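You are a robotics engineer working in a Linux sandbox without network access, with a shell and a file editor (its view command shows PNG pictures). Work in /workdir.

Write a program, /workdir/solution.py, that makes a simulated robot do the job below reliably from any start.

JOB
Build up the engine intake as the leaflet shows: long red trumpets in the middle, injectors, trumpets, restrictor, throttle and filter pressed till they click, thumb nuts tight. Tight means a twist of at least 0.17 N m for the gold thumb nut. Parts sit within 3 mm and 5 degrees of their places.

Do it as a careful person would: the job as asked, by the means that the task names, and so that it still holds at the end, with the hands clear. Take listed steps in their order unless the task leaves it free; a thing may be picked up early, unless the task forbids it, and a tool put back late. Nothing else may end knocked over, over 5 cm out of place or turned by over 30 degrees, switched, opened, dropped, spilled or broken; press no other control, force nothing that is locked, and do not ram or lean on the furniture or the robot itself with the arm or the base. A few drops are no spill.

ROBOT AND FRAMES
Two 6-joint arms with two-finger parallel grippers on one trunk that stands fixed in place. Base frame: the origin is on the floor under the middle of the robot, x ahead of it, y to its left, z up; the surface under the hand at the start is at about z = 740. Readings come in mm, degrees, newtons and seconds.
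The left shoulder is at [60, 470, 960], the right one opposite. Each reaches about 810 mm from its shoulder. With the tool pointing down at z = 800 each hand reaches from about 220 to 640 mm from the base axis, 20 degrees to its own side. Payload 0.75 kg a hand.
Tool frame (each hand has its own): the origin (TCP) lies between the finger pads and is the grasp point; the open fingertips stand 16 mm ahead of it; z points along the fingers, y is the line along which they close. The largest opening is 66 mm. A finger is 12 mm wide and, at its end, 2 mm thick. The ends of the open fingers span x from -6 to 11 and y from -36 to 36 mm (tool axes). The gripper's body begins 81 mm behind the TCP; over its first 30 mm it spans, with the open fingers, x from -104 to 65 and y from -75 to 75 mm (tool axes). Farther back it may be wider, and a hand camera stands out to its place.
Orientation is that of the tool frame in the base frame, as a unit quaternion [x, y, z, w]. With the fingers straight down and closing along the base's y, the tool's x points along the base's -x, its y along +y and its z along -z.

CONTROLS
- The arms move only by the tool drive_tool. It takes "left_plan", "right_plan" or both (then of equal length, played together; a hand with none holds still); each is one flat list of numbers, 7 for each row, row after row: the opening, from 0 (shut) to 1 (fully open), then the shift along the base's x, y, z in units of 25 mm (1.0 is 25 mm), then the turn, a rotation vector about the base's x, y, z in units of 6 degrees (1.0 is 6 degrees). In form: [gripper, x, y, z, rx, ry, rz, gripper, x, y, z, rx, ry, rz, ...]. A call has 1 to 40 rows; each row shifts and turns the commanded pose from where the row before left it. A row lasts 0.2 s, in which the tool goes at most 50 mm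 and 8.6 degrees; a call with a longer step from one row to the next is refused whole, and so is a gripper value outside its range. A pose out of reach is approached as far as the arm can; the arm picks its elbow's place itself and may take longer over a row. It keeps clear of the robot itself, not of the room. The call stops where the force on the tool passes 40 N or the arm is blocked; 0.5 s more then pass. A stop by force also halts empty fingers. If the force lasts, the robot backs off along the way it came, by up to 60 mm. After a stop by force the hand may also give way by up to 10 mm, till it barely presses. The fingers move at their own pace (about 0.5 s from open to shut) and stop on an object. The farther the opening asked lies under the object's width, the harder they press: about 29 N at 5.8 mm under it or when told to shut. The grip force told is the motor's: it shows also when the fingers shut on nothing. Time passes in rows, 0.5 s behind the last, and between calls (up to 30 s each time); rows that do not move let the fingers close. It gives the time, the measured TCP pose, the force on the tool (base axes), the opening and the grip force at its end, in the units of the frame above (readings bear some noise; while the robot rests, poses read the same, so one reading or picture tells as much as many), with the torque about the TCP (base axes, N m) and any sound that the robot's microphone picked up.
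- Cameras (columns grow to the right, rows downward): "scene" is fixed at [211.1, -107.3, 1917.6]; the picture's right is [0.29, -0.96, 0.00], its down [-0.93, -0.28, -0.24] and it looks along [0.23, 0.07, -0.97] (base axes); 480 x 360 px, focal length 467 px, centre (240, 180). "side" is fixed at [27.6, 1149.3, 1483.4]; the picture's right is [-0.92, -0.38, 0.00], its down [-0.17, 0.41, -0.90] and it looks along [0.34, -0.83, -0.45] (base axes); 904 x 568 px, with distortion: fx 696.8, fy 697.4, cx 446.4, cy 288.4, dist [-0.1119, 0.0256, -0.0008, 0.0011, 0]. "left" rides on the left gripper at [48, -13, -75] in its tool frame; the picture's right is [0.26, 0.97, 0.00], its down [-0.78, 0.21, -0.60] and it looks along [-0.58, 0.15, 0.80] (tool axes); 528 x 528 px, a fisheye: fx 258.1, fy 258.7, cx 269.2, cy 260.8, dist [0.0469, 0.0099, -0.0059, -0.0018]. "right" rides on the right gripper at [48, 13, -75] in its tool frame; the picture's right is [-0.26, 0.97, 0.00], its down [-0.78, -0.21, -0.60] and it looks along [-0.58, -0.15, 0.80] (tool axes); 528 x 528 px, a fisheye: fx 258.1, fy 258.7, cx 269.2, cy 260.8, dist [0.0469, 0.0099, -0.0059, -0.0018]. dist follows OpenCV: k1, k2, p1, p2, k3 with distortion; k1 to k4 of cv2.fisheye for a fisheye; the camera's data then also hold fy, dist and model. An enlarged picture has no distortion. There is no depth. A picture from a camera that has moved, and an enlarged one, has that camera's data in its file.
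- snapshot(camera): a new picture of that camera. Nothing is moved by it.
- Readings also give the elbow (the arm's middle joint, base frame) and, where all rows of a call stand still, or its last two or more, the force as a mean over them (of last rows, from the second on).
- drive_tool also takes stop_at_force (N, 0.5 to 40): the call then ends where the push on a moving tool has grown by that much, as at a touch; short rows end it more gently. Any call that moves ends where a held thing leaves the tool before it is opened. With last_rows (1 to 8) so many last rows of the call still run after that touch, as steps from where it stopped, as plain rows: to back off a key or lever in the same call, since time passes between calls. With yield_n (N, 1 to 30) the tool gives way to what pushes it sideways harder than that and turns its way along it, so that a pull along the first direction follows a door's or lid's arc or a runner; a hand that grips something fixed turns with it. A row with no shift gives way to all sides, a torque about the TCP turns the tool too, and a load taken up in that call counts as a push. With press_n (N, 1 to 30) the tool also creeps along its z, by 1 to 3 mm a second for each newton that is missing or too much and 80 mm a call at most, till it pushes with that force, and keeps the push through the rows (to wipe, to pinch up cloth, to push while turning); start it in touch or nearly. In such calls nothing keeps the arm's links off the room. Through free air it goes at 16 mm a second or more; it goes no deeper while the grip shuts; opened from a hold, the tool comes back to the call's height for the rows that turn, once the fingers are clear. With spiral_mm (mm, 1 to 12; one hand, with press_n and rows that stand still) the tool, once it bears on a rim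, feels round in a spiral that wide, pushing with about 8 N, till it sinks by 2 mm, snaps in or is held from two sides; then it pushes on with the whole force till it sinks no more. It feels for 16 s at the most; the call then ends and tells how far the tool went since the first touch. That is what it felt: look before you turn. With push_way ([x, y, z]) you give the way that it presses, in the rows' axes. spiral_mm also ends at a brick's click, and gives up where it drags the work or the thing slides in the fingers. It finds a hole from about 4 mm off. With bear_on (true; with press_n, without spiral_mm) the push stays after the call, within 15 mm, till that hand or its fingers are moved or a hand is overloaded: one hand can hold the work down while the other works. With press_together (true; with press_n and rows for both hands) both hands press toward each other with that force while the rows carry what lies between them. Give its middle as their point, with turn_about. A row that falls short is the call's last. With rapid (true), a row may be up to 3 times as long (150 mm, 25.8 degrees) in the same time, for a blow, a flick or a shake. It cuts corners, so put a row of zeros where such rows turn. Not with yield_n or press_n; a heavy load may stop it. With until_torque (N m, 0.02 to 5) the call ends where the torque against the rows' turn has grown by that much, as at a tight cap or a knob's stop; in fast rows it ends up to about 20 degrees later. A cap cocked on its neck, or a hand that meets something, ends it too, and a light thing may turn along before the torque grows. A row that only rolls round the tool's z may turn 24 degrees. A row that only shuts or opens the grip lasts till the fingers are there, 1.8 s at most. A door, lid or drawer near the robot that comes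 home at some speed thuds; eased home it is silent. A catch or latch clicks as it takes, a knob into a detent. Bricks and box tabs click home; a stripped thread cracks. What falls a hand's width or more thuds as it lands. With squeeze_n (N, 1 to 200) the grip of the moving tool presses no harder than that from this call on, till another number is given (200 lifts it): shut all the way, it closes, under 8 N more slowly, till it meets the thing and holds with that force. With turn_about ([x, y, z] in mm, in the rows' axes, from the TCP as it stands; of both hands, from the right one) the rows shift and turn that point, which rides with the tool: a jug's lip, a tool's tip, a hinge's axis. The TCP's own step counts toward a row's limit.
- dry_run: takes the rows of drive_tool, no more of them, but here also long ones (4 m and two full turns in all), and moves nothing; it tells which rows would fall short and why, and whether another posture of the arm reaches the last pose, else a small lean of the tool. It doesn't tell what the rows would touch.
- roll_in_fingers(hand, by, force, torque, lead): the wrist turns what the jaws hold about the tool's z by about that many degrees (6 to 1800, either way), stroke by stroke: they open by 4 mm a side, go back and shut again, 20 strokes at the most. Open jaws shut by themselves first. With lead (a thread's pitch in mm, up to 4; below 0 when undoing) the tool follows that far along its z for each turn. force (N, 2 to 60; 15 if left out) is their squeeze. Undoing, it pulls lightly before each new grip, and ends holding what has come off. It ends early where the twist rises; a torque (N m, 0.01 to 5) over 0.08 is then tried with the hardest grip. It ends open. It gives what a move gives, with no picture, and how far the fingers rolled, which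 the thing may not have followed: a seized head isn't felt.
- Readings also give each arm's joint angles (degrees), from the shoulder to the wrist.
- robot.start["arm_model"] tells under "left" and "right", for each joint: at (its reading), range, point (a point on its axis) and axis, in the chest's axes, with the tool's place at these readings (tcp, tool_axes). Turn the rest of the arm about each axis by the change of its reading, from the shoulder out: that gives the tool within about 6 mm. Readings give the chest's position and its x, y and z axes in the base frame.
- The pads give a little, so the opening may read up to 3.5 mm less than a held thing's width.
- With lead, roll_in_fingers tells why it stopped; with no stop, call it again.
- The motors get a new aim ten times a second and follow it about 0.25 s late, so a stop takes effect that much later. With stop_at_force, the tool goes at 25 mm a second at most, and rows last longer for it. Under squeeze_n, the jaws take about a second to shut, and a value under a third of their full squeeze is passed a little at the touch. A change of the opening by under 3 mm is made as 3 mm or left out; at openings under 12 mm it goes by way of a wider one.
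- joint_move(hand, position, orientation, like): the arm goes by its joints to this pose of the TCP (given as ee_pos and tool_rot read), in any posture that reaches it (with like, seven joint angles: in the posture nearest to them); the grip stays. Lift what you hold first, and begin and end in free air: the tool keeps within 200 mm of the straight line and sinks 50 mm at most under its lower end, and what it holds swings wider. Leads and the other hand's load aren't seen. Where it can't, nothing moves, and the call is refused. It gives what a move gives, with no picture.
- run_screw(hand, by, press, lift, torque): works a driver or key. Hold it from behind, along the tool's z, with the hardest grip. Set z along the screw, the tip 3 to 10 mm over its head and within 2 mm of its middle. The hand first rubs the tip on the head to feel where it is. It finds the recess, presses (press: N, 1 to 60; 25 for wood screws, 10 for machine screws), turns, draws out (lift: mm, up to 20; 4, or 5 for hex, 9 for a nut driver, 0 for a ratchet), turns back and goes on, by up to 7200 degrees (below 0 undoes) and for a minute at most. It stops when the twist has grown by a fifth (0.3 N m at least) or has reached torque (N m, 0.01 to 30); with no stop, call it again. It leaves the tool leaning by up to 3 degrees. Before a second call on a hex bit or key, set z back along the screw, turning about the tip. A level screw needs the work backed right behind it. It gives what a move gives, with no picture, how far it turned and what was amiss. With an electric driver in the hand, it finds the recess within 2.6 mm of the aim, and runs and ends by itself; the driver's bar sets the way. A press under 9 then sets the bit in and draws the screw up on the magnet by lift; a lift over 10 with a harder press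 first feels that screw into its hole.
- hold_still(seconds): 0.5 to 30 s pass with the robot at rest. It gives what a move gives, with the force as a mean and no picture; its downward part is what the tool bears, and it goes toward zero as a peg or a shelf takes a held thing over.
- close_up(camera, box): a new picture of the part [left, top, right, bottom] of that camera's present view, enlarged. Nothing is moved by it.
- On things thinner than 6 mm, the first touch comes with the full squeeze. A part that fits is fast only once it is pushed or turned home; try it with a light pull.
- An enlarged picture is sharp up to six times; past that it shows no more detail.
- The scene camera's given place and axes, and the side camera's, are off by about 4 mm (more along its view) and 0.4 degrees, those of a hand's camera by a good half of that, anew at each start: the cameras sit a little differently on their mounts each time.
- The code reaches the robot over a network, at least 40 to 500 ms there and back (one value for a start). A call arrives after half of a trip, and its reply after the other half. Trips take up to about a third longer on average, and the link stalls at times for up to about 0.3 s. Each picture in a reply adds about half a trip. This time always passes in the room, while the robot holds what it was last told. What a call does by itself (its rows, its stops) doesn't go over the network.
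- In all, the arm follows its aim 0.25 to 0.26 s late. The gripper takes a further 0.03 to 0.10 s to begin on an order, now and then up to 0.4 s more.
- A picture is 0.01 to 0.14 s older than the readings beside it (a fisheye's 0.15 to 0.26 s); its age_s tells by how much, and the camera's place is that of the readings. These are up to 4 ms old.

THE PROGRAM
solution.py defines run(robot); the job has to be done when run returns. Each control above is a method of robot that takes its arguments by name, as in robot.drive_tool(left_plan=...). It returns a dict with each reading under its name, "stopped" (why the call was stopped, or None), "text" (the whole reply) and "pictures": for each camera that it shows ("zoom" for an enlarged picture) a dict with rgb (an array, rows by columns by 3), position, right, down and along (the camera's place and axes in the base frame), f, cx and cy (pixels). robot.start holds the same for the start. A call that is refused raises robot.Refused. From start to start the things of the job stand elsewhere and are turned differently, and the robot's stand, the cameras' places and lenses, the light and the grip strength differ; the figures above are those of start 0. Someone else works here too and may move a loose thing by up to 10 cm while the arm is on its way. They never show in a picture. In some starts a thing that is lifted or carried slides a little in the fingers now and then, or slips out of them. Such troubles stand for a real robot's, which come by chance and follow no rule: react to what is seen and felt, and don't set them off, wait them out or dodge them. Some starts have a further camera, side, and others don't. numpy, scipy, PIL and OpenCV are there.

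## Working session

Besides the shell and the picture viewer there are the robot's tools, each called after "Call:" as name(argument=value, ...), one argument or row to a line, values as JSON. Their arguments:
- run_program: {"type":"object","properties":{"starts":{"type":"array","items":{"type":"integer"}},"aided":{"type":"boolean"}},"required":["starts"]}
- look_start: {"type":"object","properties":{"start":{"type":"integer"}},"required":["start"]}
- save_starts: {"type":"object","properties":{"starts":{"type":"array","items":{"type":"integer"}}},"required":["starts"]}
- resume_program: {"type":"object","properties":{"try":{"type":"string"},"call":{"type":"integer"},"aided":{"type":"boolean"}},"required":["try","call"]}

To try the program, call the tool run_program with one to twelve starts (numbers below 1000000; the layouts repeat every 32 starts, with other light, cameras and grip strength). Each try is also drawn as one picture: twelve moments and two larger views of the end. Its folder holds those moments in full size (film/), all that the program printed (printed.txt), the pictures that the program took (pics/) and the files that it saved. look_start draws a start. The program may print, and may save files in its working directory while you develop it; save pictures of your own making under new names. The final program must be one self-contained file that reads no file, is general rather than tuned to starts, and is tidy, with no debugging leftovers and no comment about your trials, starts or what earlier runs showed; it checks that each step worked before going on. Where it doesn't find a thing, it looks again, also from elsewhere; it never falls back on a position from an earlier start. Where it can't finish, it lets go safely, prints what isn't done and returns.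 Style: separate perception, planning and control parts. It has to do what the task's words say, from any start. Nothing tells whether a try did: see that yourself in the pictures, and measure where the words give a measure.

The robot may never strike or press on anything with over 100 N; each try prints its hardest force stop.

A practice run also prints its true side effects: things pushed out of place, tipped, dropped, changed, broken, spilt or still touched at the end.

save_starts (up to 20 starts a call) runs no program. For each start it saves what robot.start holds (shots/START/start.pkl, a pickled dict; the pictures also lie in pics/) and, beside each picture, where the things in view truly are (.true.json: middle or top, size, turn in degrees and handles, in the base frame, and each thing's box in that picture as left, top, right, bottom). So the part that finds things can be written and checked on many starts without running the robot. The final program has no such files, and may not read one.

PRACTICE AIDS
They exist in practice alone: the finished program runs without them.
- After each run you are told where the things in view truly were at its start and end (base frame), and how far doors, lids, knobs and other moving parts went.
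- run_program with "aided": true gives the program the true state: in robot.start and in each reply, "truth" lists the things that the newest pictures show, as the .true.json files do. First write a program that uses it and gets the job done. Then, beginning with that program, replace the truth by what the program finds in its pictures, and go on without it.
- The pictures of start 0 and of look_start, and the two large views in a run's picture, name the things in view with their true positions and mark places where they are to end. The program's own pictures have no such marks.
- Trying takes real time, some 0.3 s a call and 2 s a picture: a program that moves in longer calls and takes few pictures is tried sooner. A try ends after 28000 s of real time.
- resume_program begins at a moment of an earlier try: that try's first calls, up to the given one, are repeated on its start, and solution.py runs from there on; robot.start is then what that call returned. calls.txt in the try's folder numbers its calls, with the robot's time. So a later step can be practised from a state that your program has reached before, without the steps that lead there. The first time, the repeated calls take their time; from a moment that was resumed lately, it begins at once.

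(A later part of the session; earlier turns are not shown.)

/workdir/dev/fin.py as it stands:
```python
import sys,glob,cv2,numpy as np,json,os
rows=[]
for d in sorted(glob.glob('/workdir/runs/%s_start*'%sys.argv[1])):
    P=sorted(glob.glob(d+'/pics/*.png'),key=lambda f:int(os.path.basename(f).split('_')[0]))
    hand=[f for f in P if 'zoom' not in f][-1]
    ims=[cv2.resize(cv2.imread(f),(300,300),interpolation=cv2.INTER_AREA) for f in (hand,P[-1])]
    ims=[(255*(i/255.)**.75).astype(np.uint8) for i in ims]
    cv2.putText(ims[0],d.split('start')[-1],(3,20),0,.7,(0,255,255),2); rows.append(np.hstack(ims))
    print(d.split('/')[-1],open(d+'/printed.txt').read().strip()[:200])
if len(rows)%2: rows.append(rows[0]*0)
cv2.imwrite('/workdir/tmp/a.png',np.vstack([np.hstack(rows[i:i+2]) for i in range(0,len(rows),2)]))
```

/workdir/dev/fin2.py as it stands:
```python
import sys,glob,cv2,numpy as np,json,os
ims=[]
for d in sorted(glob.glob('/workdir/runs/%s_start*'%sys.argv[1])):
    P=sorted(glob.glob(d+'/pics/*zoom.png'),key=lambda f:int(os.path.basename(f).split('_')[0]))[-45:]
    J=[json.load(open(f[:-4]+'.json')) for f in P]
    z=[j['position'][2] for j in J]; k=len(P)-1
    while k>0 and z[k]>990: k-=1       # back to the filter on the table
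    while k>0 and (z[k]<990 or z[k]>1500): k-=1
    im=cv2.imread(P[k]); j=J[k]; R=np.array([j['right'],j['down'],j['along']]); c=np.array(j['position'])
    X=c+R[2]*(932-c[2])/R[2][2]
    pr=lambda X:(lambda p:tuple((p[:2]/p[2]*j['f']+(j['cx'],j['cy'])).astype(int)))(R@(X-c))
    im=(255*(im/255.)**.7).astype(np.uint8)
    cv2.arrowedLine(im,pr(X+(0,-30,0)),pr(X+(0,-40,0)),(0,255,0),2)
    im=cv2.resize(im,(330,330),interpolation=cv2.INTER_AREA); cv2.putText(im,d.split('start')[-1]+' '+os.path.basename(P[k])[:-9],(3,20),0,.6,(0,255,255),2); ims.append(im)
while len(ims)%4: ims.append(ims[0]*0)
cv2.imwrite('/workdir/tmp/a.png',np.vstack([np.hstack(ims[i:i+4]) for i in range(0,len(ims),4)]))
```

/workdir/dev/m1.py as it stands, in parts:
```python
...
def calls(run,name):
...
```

View /workdir/tmp/b.png

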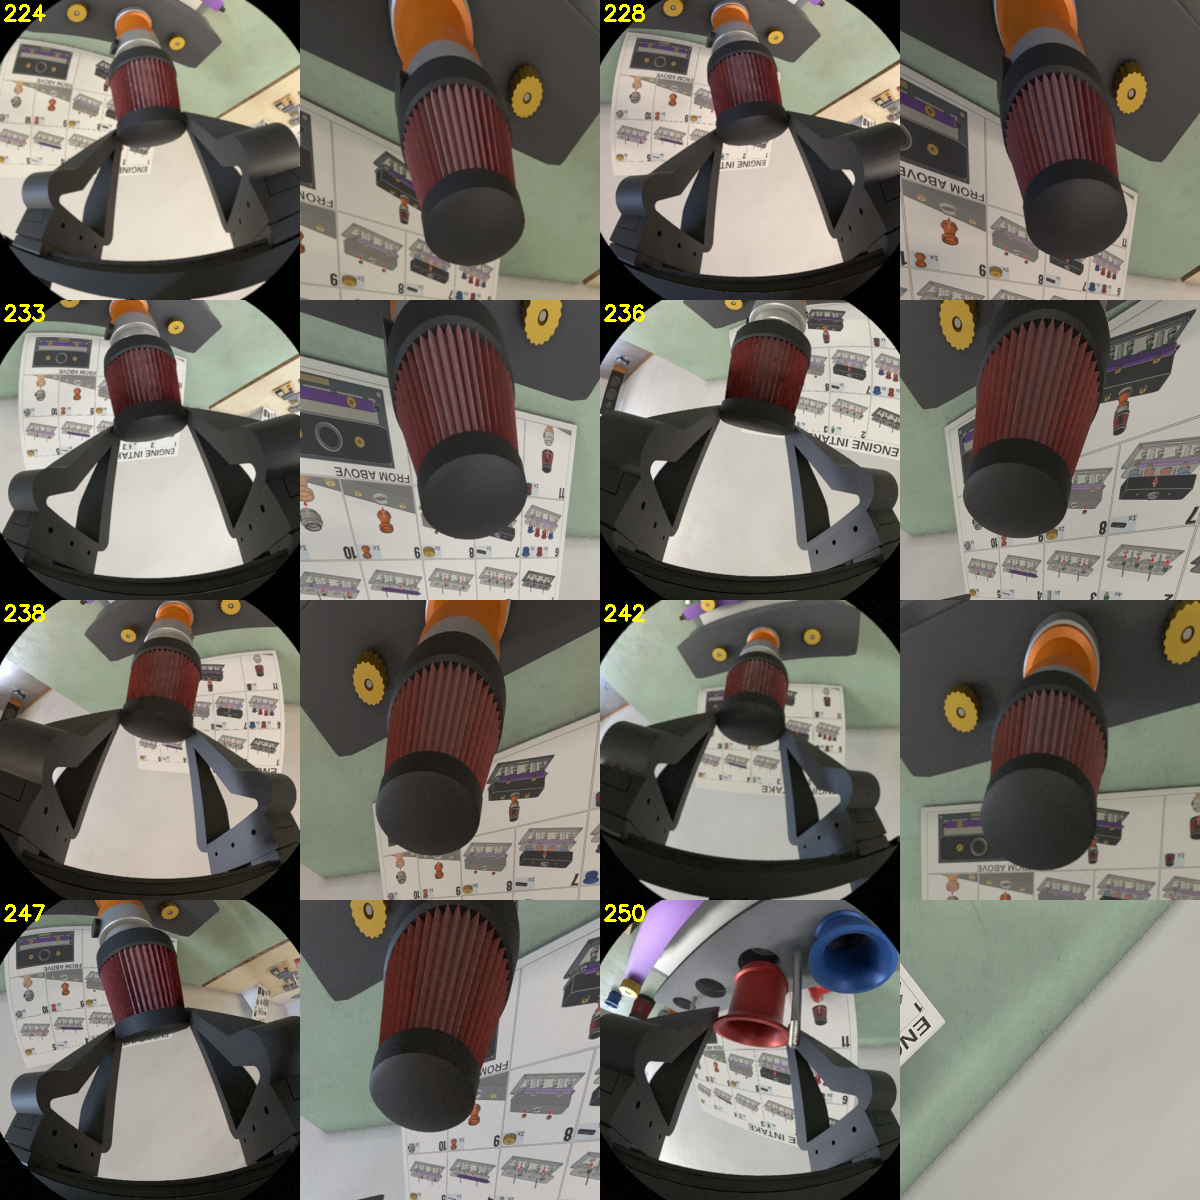

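Call:
run_program(
  starts=[264,265,266,267,268,269,270,271],
  aided=false,
)

```text
start 264: the program ran to its end; ended at 2560 s after 1562 calls; force stops 0; side effects: none; picture: runs/061_start264/film.png
truly, at the start (base frame, mm): rail pillar middle [531.0, 278.0, 763.0], turned -92.0 degrees; rail pillar middle [543.0, 174.0, 763.0], turned -96.0 degrees; fuel rail middle [267.0, 36.0, 749.0], turned -84.0 degrees; plenum cover middle [456.0, 395.0, 778.0], turned -7.0 degrees; fuel injector middle [328.0, 112.0, 773.0], turned -85.0 degrees; fuel injector middle [333.0, 58.0, 773.0], turned -85.0 degrees; fuel injector middle [337.0, 3.0, 773.0], turned -85.0 degrees; fuel injector middle [342.0, -52.0, 773.0], turned -85.0 degrees; gold thumb nut middle [337.0, 175.0, 746.0], turned -64.0 degrees; gold thumb nut middle [486.0, 288.0, 746.0], turned -56.0 degrees; short intake trumpet middle [376.0, -164.0, 758.0], turned -54.0 degrees; long intake trumpet middle [333.0, -307.0, 765.0], turned -65.0 degrees; long intake trumpet middle [455.0, -210.0, 765.0], turned -90.0 degrees; short intake trumpet middle [333.0, -397.0, 758.0], turned -115.0 degrees; gold thumb nut middle [470.0, 179.0, 746.0], turned -83.0 degrees; gold thumb nut middle [383.0, 273.0, 746.0], turned -98.0 degrees
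truly, at the end (base frame, mm): rail pillar middle [427.0, -56.0, 777.0], turned -96.0 degrees; fuel rail middle [427.0, 15.0, 809.0], turned -90.0 degrees; plenum cover middle [506.0, 14.0, 834.0], turned -90.0 degrees; fuel injector middle [423.0, 120.0, 782.0], turned -90.0 degrees; fuel injector middle [423.0, -20.0, 782.0], turned -90.0 degrees; fuel injector middle [423.0, 50.0, 782.0], turned -90.0 degrees; fuel injector middle [423.0, -90.0, 782.0], turned -90.0 degrees; gold thumb nut middle [427.0, 85.0, 824.0], turned -97.0 degrees; gold thumb nut middle [427.0, -55.0, 824.0], turned 157.0 degrees; short intake trumpet middle [505.0, 120.0, 806.0], turned -78.0 degrees; long intake trumpet middle [505.0, -20.0, 813.0], turned 4.0 degrees; long intake trumpet middle [505.0, 50.0, 813.0], turned -30.0 degrees; short intake trumpet middle [505.0, -90.0, 806.0], turned -35.0 degrees; gold thumb nut middle [505.0, 85.0, 864.0], turned -76.0 degrees; gold thumb nut middle [505.0, -55.0, 864.0], turned -116.0 degrees; air restrictor middle [506.0, 14.0, 893.0], turned -116.0 degrees

start 265: the program ran to its end; ended at 2840 s after 1647 calls; force stops 0; side effects: none; picture: runs/061_start265/film.png
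truly, at the start (base frame, mm): rail pillar middle [476.0, 124.0, 763.0], turned -56.0 degrees; rail pillar middle [552.0, 197.0, 763.0], turned -84.0 degrees; fuel rail middle [303.0, -39.0, 749.0], turned -89.0 degrees; plenum cover middle [508.0, 299.0, 778.0], turned 8.0 degrees; fuel injector middle [356.0, 65.0, 773.0], turned -74.0 degrees; fuel injector middle [371.0, 12.0, 773.0], turned -74.0 degrees; fuel injector middle [386.0, -41.0, 773.0], turned -74.0 degrees; fuel injector middle [401.0, -94.0, 773.0], turned -74.0 degrees; gold thumb nut middle [350.0, 127.0, 746.0], turned -127.0 degrees; gold thumb nut middle [426.0, 136.0, 746.0], turned -88.0 degrees; short intake trumpet middle [470.0, -205.0, 758.0], turned -103.0 degrees; long intake trumpet middle [393.0, -355.0, 765.0], turned -101.0 degrees; long intake trumpet middle [624.0, -189.0, 765.0], turned -78.0 degrees; short intake trumpet middle [409.0, -460.0, 758.0], turned -87.0 degrees; gold thumb nut middle [361.0, 172.0, 746.0], turned -91.0 degrees; gold thumb nut middle [611.0, 165.0, 746.0], turned -121.0 degrees
truly, at the end (base frame, mm): rail pillar middle [477.0, 35.0, 777.0], turned -84.0 degrees; rail pillar middle [477.0, -106.0, 777.0], turned -174.0 degrees; fuel rail middle [477.0, -35.0, 809.0], turned -90.0 degrees; plenum cover middle [555.0, -34.0, 834.0], turned -90.0 degrees; fuel injector middle [473.0, 70.0, 782.0], turned -90.0 degrees; fuel injector middle [473.0, -140.0, 782.0], turned -91.0 degrees; fuel injector middle [473.0, 0.0, 782.0], turned -90.0 degrees; fuel injector middle [473.0, -70.0, 782.0], turned -90.0 degrees; gold thumb nut middle [477.0, -105.0, 824.0], turned -120.0 degrees; gold thumb nut middle [555.0, 35.0, 864.0], turned -170.0 degrees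; short intake trumpet middle [555.0, 70.0, 806.0], turned -120.0 degrees; long intake trumpet middle [555.0, 0.0, 813.0], turned -21.0 degrees; long intake trumpet middle [555.0, -70.0, 813.0], turned -18.0 degrees; short intake trumpet middle [555.0, -140.0, 806.0], turned -13.0 degrees; gold thumb nut middle [555.0, -105.0, 864.0], turned -109.0 degrees; gold thumb nut middle [477.0, 35.0, 824.0], turned 176.0 degrees

start 266: the program ran to its end; ended at 2816 s after 1704 calls; force stops 0; side effects: none; picture: runs/061_start266/film.png
truly, at the start (base frame, mm): rail pillar middle [478.0, 142.0, 763.0], turned -70.0 degrees; rail pillar middle [586.0, 232.0, 763.0], turned -123.0 degrees; fuel rail middle [291.0, -44.0, 749.0], turned -93.0 degrees; plenum cover middle [535.0, 332.0, 778.0], turned 2.0 degrees; fuel injector middle [363.0, 85.0, 773.0], turned -96.0 degrees; fuel injector middle [358.0, 30.0, 773.0], turned -96.0 degrees; fuel injector middle [352.0, -25.0, 773.0], turned -96.0 degrees; fuel injector middle [346.0, -79.0, 773.0], turned -96.0 degrees; gold thumb nut middle [391.0, 230.0, 746.0], turned -83.0 degrees; gold thumb nut middle [361.0, 154.0, 746.0], turned -128.0 degrees; short intake trumpet middle [369.0, -250.0, 758.0], turned -115.0 degrees; long intake trumpet middle [323.0, -351.0, 765.0], turned -58.0 degrees; long intake trumpet middle [508.0, -233.0, 765.0], turned -92.0 degrees; short intake trumpet middle [575.0, -449.0, 758.0], turned -52.0 degrees; gold thumb nut middle [532.0, 140.0, 746.0], turned -59.0 degrees; gold thumb nut middle [558.0, 187.0, 746.0], turned -92.0 degrees
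truly, at the end (base frame, mm): rail pillar middle [477.0, -106.0, 777.0], turned -148.0 degrees; rail pillar middle [477.0, 34.0, 777.0], turned -171.0 degrees; fuel rail middle [478.0, -35.0, 809.0], turned -90.0 degrees; plenum cover middle [554.0, -36.0, 834.0], turned -90.0 degrees; fuel injector middle [473.0, 70.0, 782.0], turned -91.0 degrees; fuel injector middle [473.0, 0.0, 782.0], turned -90.0 degrees; fuel injector middle [473.0, -70.0, 782.0], turned -90.0 degrees; fuel injector middle [473.0, -140.0, 782.0], turned -89.0 degrees; gold thumb nut middle [555.0, 35.0, 864.0], turned -60.0 degrees; gold thumb nut middle [477.0, -105.0, 824.0], turned -115.0 degrees; short intake trumpet middle [555.0, -140.0, 806.0], turned -64.0 degrees; long intake trumpet middle [555.0, -70.0, 813.0], turned 33.0 degrees; long intake trumpet middle [555.0, 0.0, 813.0], turned -120.0 degrees; short intake trumpet middle [555.0, 70.0, 806.0], turned 35.0 degrees; gold thumb nut middle [555.0, -105.0, 864.0], turned -70.0 degrees; gold thumb nut middle [477.0, 35.0, 824.0], turned -142.0 degrees

start 267: the program ran to its end; ended at 2573 s after 1534 calls; force stops 0; side effects: none; picture: runs/061_start267/film.png
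truly, at the start (base frame, mm): rail pillar middle [605.0, 210.0, 763.0], turned -87.0 degrees; rail pillar middle [526.0, 261.0, 763.0], turned -79.0 degrees; fuel rail middle [264.0, -100.0, 749.0], turned -92.0 degrees; plenum cover middle [574.0, 360.0, 778.0], turned -14.0 degrees; fuel injector middle [338.0, 146.0, 773.0], turned -88.0 degrees; fuel injector middle [340.0, 91.0, 773.0], turned -88.0 degrees; fuel injector middle [343.0, 36.0, 773.0], turned -88.0 degrees; fuel injector middle [345.0, -19.0, 773.0], turned -88.0 degrees; gold thumb nut middle [369.0, 318.0, 746.0], turned -64.0 degrees; gold thumb nut middle [352.0, 225.0, 746.0], turned -103.0 degrees; short intake trumpet middle [339.0, -122.0, 758.0], turned -78.0 degrees; long intake trumpet middle [326.0, -293.0, 765.0], turned -111.0 degrees; long intake trumpet middle [447.0, -203.0, 765.0], turned -107.0 degrees; short intake trumpet middle [429.0, -420.0, 758.0], turned -63.0 degrees; gold thumb nut middle [281.0, 145.0, 746.0], turned -65.0 degrees; gold thumb nut middle [501.0, 204.0, 746.0], turned -61.0 degrees
truly, at the end (base frame, mm): rail pillar middle [427.0, -55.0, 777.0], turned -94.0 degrees; rail pillar middle [427.0, 85.0, 777.0], turned -114.0 degrees; fuel rail middle [427.0, 15.0, 809.0], turned -90.0 degrees; plenum cover middle [505.0, 15.0, 834.0], turned -91.0 degrees; fuel injector middle [423.0, -20.0, 782.0], turned -91.0 degrees; fuel injector middle [423.0, 120.0, 782.0], turned -90.0 degrees; fuel injector middle [423.0, 50.0, 782.0], turned -90.0 degrees; fuel injector middle [423.0, -90.0, 782.0], turned -90.0 degrees; gold thumb nut middle [505.0, 85.0, 864.0], turned -53.0 degrees; gold thumb nut middle [505.0, -55.0, 864.0], turned -118.0 degrees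; short intake trumpet middle [505.0, 120.0, 806.0], turned -76.0 degrees; long intake trumpet middle [505.0, -20.0, 813.0], turned -42.0 degrees; long intake trumpet middle [505.0, 50.0, 813.0], turned -36.0 degrees; short intake trumpet middle [505.0, -90.0, 806.0], turned 19.0 degrees; gold thumb nut middle [427.0, 85.0, 824.0], turned -30.0 degrees; gold thumb nut middle [427.0, -55.0, 824.0], turned -67.0 degrees

start 268: the program ran to its end; ended at 4028 s after 2200 calls; force stops 0; side effects: none; picture: runs/061_start268/film.png
truly, at the start (base frame, mm): rail pillar middle [580.0, 180.0, 763.0], turned -110.0 degrees; rail pillar middle [668.0, 251.0, 763.0], turned -113.0 degrees; fuel rail middle [362.0, -73.0, 749.0], turned -87.0 degrees; plenum cover middle [595.0, 347.0, 778.0], turned 9.0 degrees; fuel injector middle [427.0, 98.0, 773.0], turned -82.0 degrees; fuel injector middle [435.0, 44.0, 773.0], turned -82.0 degrees; fuel injector middle [442.0, -11.0, 773.0], turned -82.0 degrees; fuel injector middle [450.0, -65.0, 773.0], turned -82.0 degrees; gold thumb nut middle [354.0, 162.0, 746.0], turned -123.0 degrees; gold thumb nut middle [476.0, 197.0, 746.0], turned -100.0 degrees; short intake trumpet middle [482.0, -206.0, 758.0], turned -88.0 degrees; long intake trumpet middle [379.0, -272.0, 765.0], turned -123.0 degrees; long intake trumpet middle [560.0, -209.0, 765.0], turned -109.0 degrees; short intake trumpet middle [461.0, -401.0, 758.0], turned -96.0 degrees; gold thumb nut middle [413.0, 178.0, 746.0], turned -55.0 degrees; gold thumb nut middle [525.0, 187.0, 746.0], turned -127.0 degrees
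truly, at the end (base frame, mm): rail pillar middle [527.0, 85.0, 777.0], turned -95.0 degrees; rail pillar middle [527.0, -55.0, 777.0], turned 175.0 degrees; fuel rail middle [527.0, 15.0, 809.0], turned -90.0 degrees; plenum cover middle [604.0, 15.0, 834.0], turned -90.0 degrees; fuel injector middle [523.0, 120.0, 782.0], turned -89.0 degrees; fuel injector middle [523.0, 50.0, 782.0], turned -89.0 degrees; fuel injector middle [523.0, -90.0, 782.0], turned -90.0 degrees; fuel injector middle [523.0, -20.0, 782.0], turned -91.0 degrees; gold thumb nut middle [605.0, -55.0, 864.0], turned 176.0 degrees; gold thumb nut middle [527.0, -55.0, 824.0], turned 178.0 degrees; short intake trumpet middle [605.0, 120.0, 806.0], turned -38.0 degrees; long intake trumpet middle [605.0, -20.0, 813.0], turned -143.0 degrees; long intake trumpet middle [605.0, 50.0, 813.0], turned -29.0 degrees; short intake trumpet middle [605.0, -90.0, 806.0], turned -111.0 degrees; gold thumb nut middle [605.0, 85.0, 864.0], turned -151.0 degrees; gold thumb nut middle [527.0, 85.0, 824.0], turned -154.0 degrees

start 269: the program ran to its end; ended at 3107 s after 1891 calls; force stops 0; side effects: none; picture: runs/061_start269/film.png
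truly, at the start (base frame, mm): rail pillar middle [622.0, 208.0, 763.0], turned -71.0 degrees; rail pillar middle [531.0, 241.0, 763.0], turned -109.0 degrees; fuel rail middle [291.0, 75.0, 749.0], turned -88.0 degrees; plenum cover middle [510.0, 424.0, 778.0], turned 20.0 degrees; fuel injector middle [364.0, 117.0, 773.0], turned -83.0 degrees; fuel injector middle [370.0, 63.0, 773.0], turned -83.0 degrees; fuel injector middle [377.0, 8.0, 773.0], turned -83.0 degrees; fuel injector middle [383.0, -47.0, 773.0], turned -83.0 degrees; gold thumb nut middle [314.0, 251.0, 746.0], turned -92.0 degrees; gold thumb nut middle [355.0, 300.0, 746.0], turned -85.0 degrees; short intake trumpet middle [399.0, -152.0, 758.0], turned -124.0 degrees; long intake trumpet middle [394.0, -261.0, 765.0], turned -87.0 degrees; long intake trumpet middle [506.0, -121.0, 765.0], turned -102.0 degrees; short intake trumpet middle [409.0, -361.0, 758.0], turned -103.0 degrees; gold thumb nut middle [412.0, 184.0, 746.0], turned -97.0 degrees; gold thumb nut middle [627.0, 264.0, 746.0], turned -80.0 degrees
truly, at the end (base frame, mm): rail pillar middle [477.0, 134.0, 777.0], turned -162.0 degrees; rail pillar middle [477.0, -6.0, 777.0], turned -125.0 degrees; fuel rail middle [477.0, 64.0, 809.0], turned -90.0 degrees; plenum cover middle [554.0, 66.0, 834.0], turned -90.0 degrees; fuel injector middle [473.0, 170.0, 782.0], turned -91.0 degrees; fuel injector middle [473.0, 100.0, 782.0], turned -90.0 degrees; fuel injector middle [473.0, 30.0, 782.0], turned -89.0 degrees; fuel injector middle [473.0, -40.0, 782.0], turned -90.0 degrees; gold thumb nut middle [555.0, 135.0, 864.0], turned -33.0 degrees; gold thumb nut middle [555.0, -5.0, 864.0], turned -177.0 degrees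; short intake trumpet middle [555.0, 170.0, 806.0], turned -134.0 degrees; long intake trumpet middle [555.0, 30.0, 813.0], turned -111.0 degrees; long intake trumpet middle [555.0, 100.0, 813.0], turned -61.0 degrees; short intake trumpet middle [555.0, -40.0, 806.0], turned -130.0 degrees; gold thumb nut middle [477.0, 135.0, 824.0], turned -100.0 degrees; gold thumb nut middle [477.0, -5.0, 824.0], turned -138.0 degrees

start 270: the program ran to its end; ended at 3739 s after 1927 calls; force stops 0; side effects: none; picture: runs/061_start270/film.png
truly, at the start (base frame, mm): rail pillar middle [555.0, 252.0, 763.0], turned -60.0 degrees; rail pillar middle [608.0, 233.0, 763.0], turned -64.0 degrees; fuel rail middle [311.0, 110.0, 749.0], turned -101.0 degrees; plenum cover middle [601.0, 408.0, 778.0], turned -19.0 degrees; fuel injector middle [411.0, 143.0, 773.0], turned -92.0 degrees; fuel injector middle [409.0, 88.0, 773.0], turned -92.0 degrees; fuel injector middle [407.0, 33.0, 773.0], turned -92.0 degrees; fuel injector middle [405.0, -22.0, 773.0], turned -92.0 degrees; gold thumb nut middle [473.0, 229.0, 746.0], turned -101.0 degrees; gold thumb nut middle [379.0, 273.0, 746.0], turned -77.0 degrees; short intake trumpet middle [394.0, -134.0, 758.0], turned -117.0 degrees; long intake trumpet middle [345.0, -266.0, 765.0], turned -94.0 degrees; long intake trumpet middle [498.0, -155.0, 765.0], turned -112.0 degrees; short intake trumpet middle [481.0, -357.0, 758.0], turned -97.0 degrees; gold thumb nut middle [415.0, 211.0, 746.0], turned -107.0 degrees; gold thumb nut middle [635.0, 287.0, 746.0], turned -118.0 degrees
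truly, at the end (base frame, mm): rail pillar middle [477.0, -5.0, 777.0], turned -69.0 degrees; rail pillar middle [478.0, 134.0, 777.0], turned -48.0 degrees; fuel rail middle [477.0, 65.0, 809.0], turned -90.0 degrees; plenum cover middle [556.0, 64.0, 834.0], turned -90.0 degrees; fuel injector middle [473.0, 170.0, 782.0], turned -89.0 degrees; fuel injector middle [473.0, 100.0, 782.0], turned -90.0 degrees; fuel injector middle [473.0, 30.0, 782.0], turned -91.0 degrees; fuel injector middle [473.0, -40.0, 782.0], turned -90.0 degrees; gold thumb nut middle [555.0, 135.0, 864.0], turned -89.0 degrees; gold thumb nut middle [555.0, -5.0, 864.0], turned -72.0 degrees; short intake trumpet middle [555.0, 170.0, 806.0], turned -126.0 degrees; long intake trumpet middle [555.0, 30.0, 813.0], turned -30.0 degrees; long intake trumpet middle [555.0, 100.0, 813.0], turned -65.0 degrees; short intake trumpet middle [555.0, -40.0, 806.0], turned -29.0 degrees; gold thumb nut middle [477.0, 135.0, 824.0], turned -118.0 degrees; gold thumb nut middle [477.0, -5.0, 824.0], turned 175.0 degrees

start 271: the program ran to its end; ended at 2805 s after 1726 calls; force stops 0; side effects: none; picture: runs/061_start271/film.png
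truly, at the start (base frame, mm): rail pillar middle [486.0, 151.0, 763.0], turned -91.0 degrees; rail pillar middle [605.0, 175.0, 763.0], turned -72.0 degrees; fuel rail middle [299.0, -53.0, 749.0], turned -83.0 degrees; plenum cover middle [593.0, 287.0, 778.0], turned -11.0 degrees; fuel injector middle [368.0, 100.0, 773.0], turned -90.0 degrees; fuel injector middle [368.0, 45.0, 773.0], turned -90.0 degrees; fuel injector middle [369.0, -10.0, 773.0], turned -90.0 degrees; fuel injector middle [369.0, -65.0, 773.0], turned -90.0 degrees; gold thumb nut middle [288.0, 128.0, 746.0], turned -108.0 degrees; gold thumb nut middle [376.0, 210.0, 746.0], turned -95.0 degrees; short intake trumpet middle [400.0, -183.0, 758.0], turned -115.0 degrees; long intake trumpet middle [311.0, -342.0, 765.0], turned -128.0 degrees; long intake trumpet middle [529.0, -218.0, 765.0], turned -101.0 degrees; short intake trumpet middle [435.0, -426.0, 758.0], turned -99.0 degrees; gold thumb nut middle [555.0, 190.0, 746.0], turned -91.0 degrees; gold thumb nut middle [421.0, 179.0, 746.0], turned -79.0 degrees
truly, at the end (base frame, mm): rail pillar middle [477.0, -106.0, 777.0], turned -103.0 degrees; rail pillar middle [477.0, 34.0, 777.0], turned -96.0 degrees; fuel rail middle [478.0, -35.0, 809.0], turned -90.0 degrees; plenum cover middle [554.0, -35.0, 834.0], turned -90.0 degrees; fuel injector middle [473.0, 70.0, 782.0], turned -90.0 degrees; fuel injector middle [473.0, 0.0, 782.0], turned -90.0 degrees; fuel injector middle [473.0, -70.0, 782.0], turned -89.0 degrees; fuel injector middle [473.0, -140.0, 782.0], turned -91.0 degrees; gold thumb nut middle [477.0, -105.0, 824.0], turned -126.0 degrees; gold thumb nut middle [555.0, 35.0, 864.0], turned -93.0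 degrees; short intake trumpet middle [555.0, 70.0, 806.0], turned -104.0 degrees; long intake trumpet middle [555.0, -70.0, 813.0], turned -39.0 degrees; long intake trumpet middle [555.0, 0.0, 813.0], turned -128.0 degrees; short intake trumpet middle [555.0, -140.0, 806.0], turned -28.0 degrees; gold thumb nut middle [477.0, 35.0, 824.0], turned -147.0 degrees; gold thumb nut middle [555.0, -105.0, 864.0], turned -136.0 degrees
```

```bash
cd /workdir; python dev/fin.py 061; cp tmp/a.png tmp/b.png; python dev/fin2.py 061; python - <<'EOF'
import glob
for d in sorted(glob.glob('/workdir/runs/061_start*')):
    L=[l.split() for l in open(d+'/calls.txt') if l[0].isdigit()]
    runs=[];n=0
    for l in L:
        if l[-1]=='close_up': n+=1
        else:
            if n>=6: runs.append(l[0])
            n=0
    print(d[-3:],'surveys at calls',runs)
EOF
```

```text
061_start264 
061_start265 
061_start266 
061_start267 
061_start268 
061_start269 
061_start270 
061_start271 
264 surveys at calls ['11']
265 surveys at calls ['10']
266 surveys at calls ['12', '1667']
267 surveys at calls ['11']
268 surveys at calls ['12']
269 surveys at calls ['11', '884']
270 surveys at calls ['12', '517']
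271 surveys at calls ['12']
```

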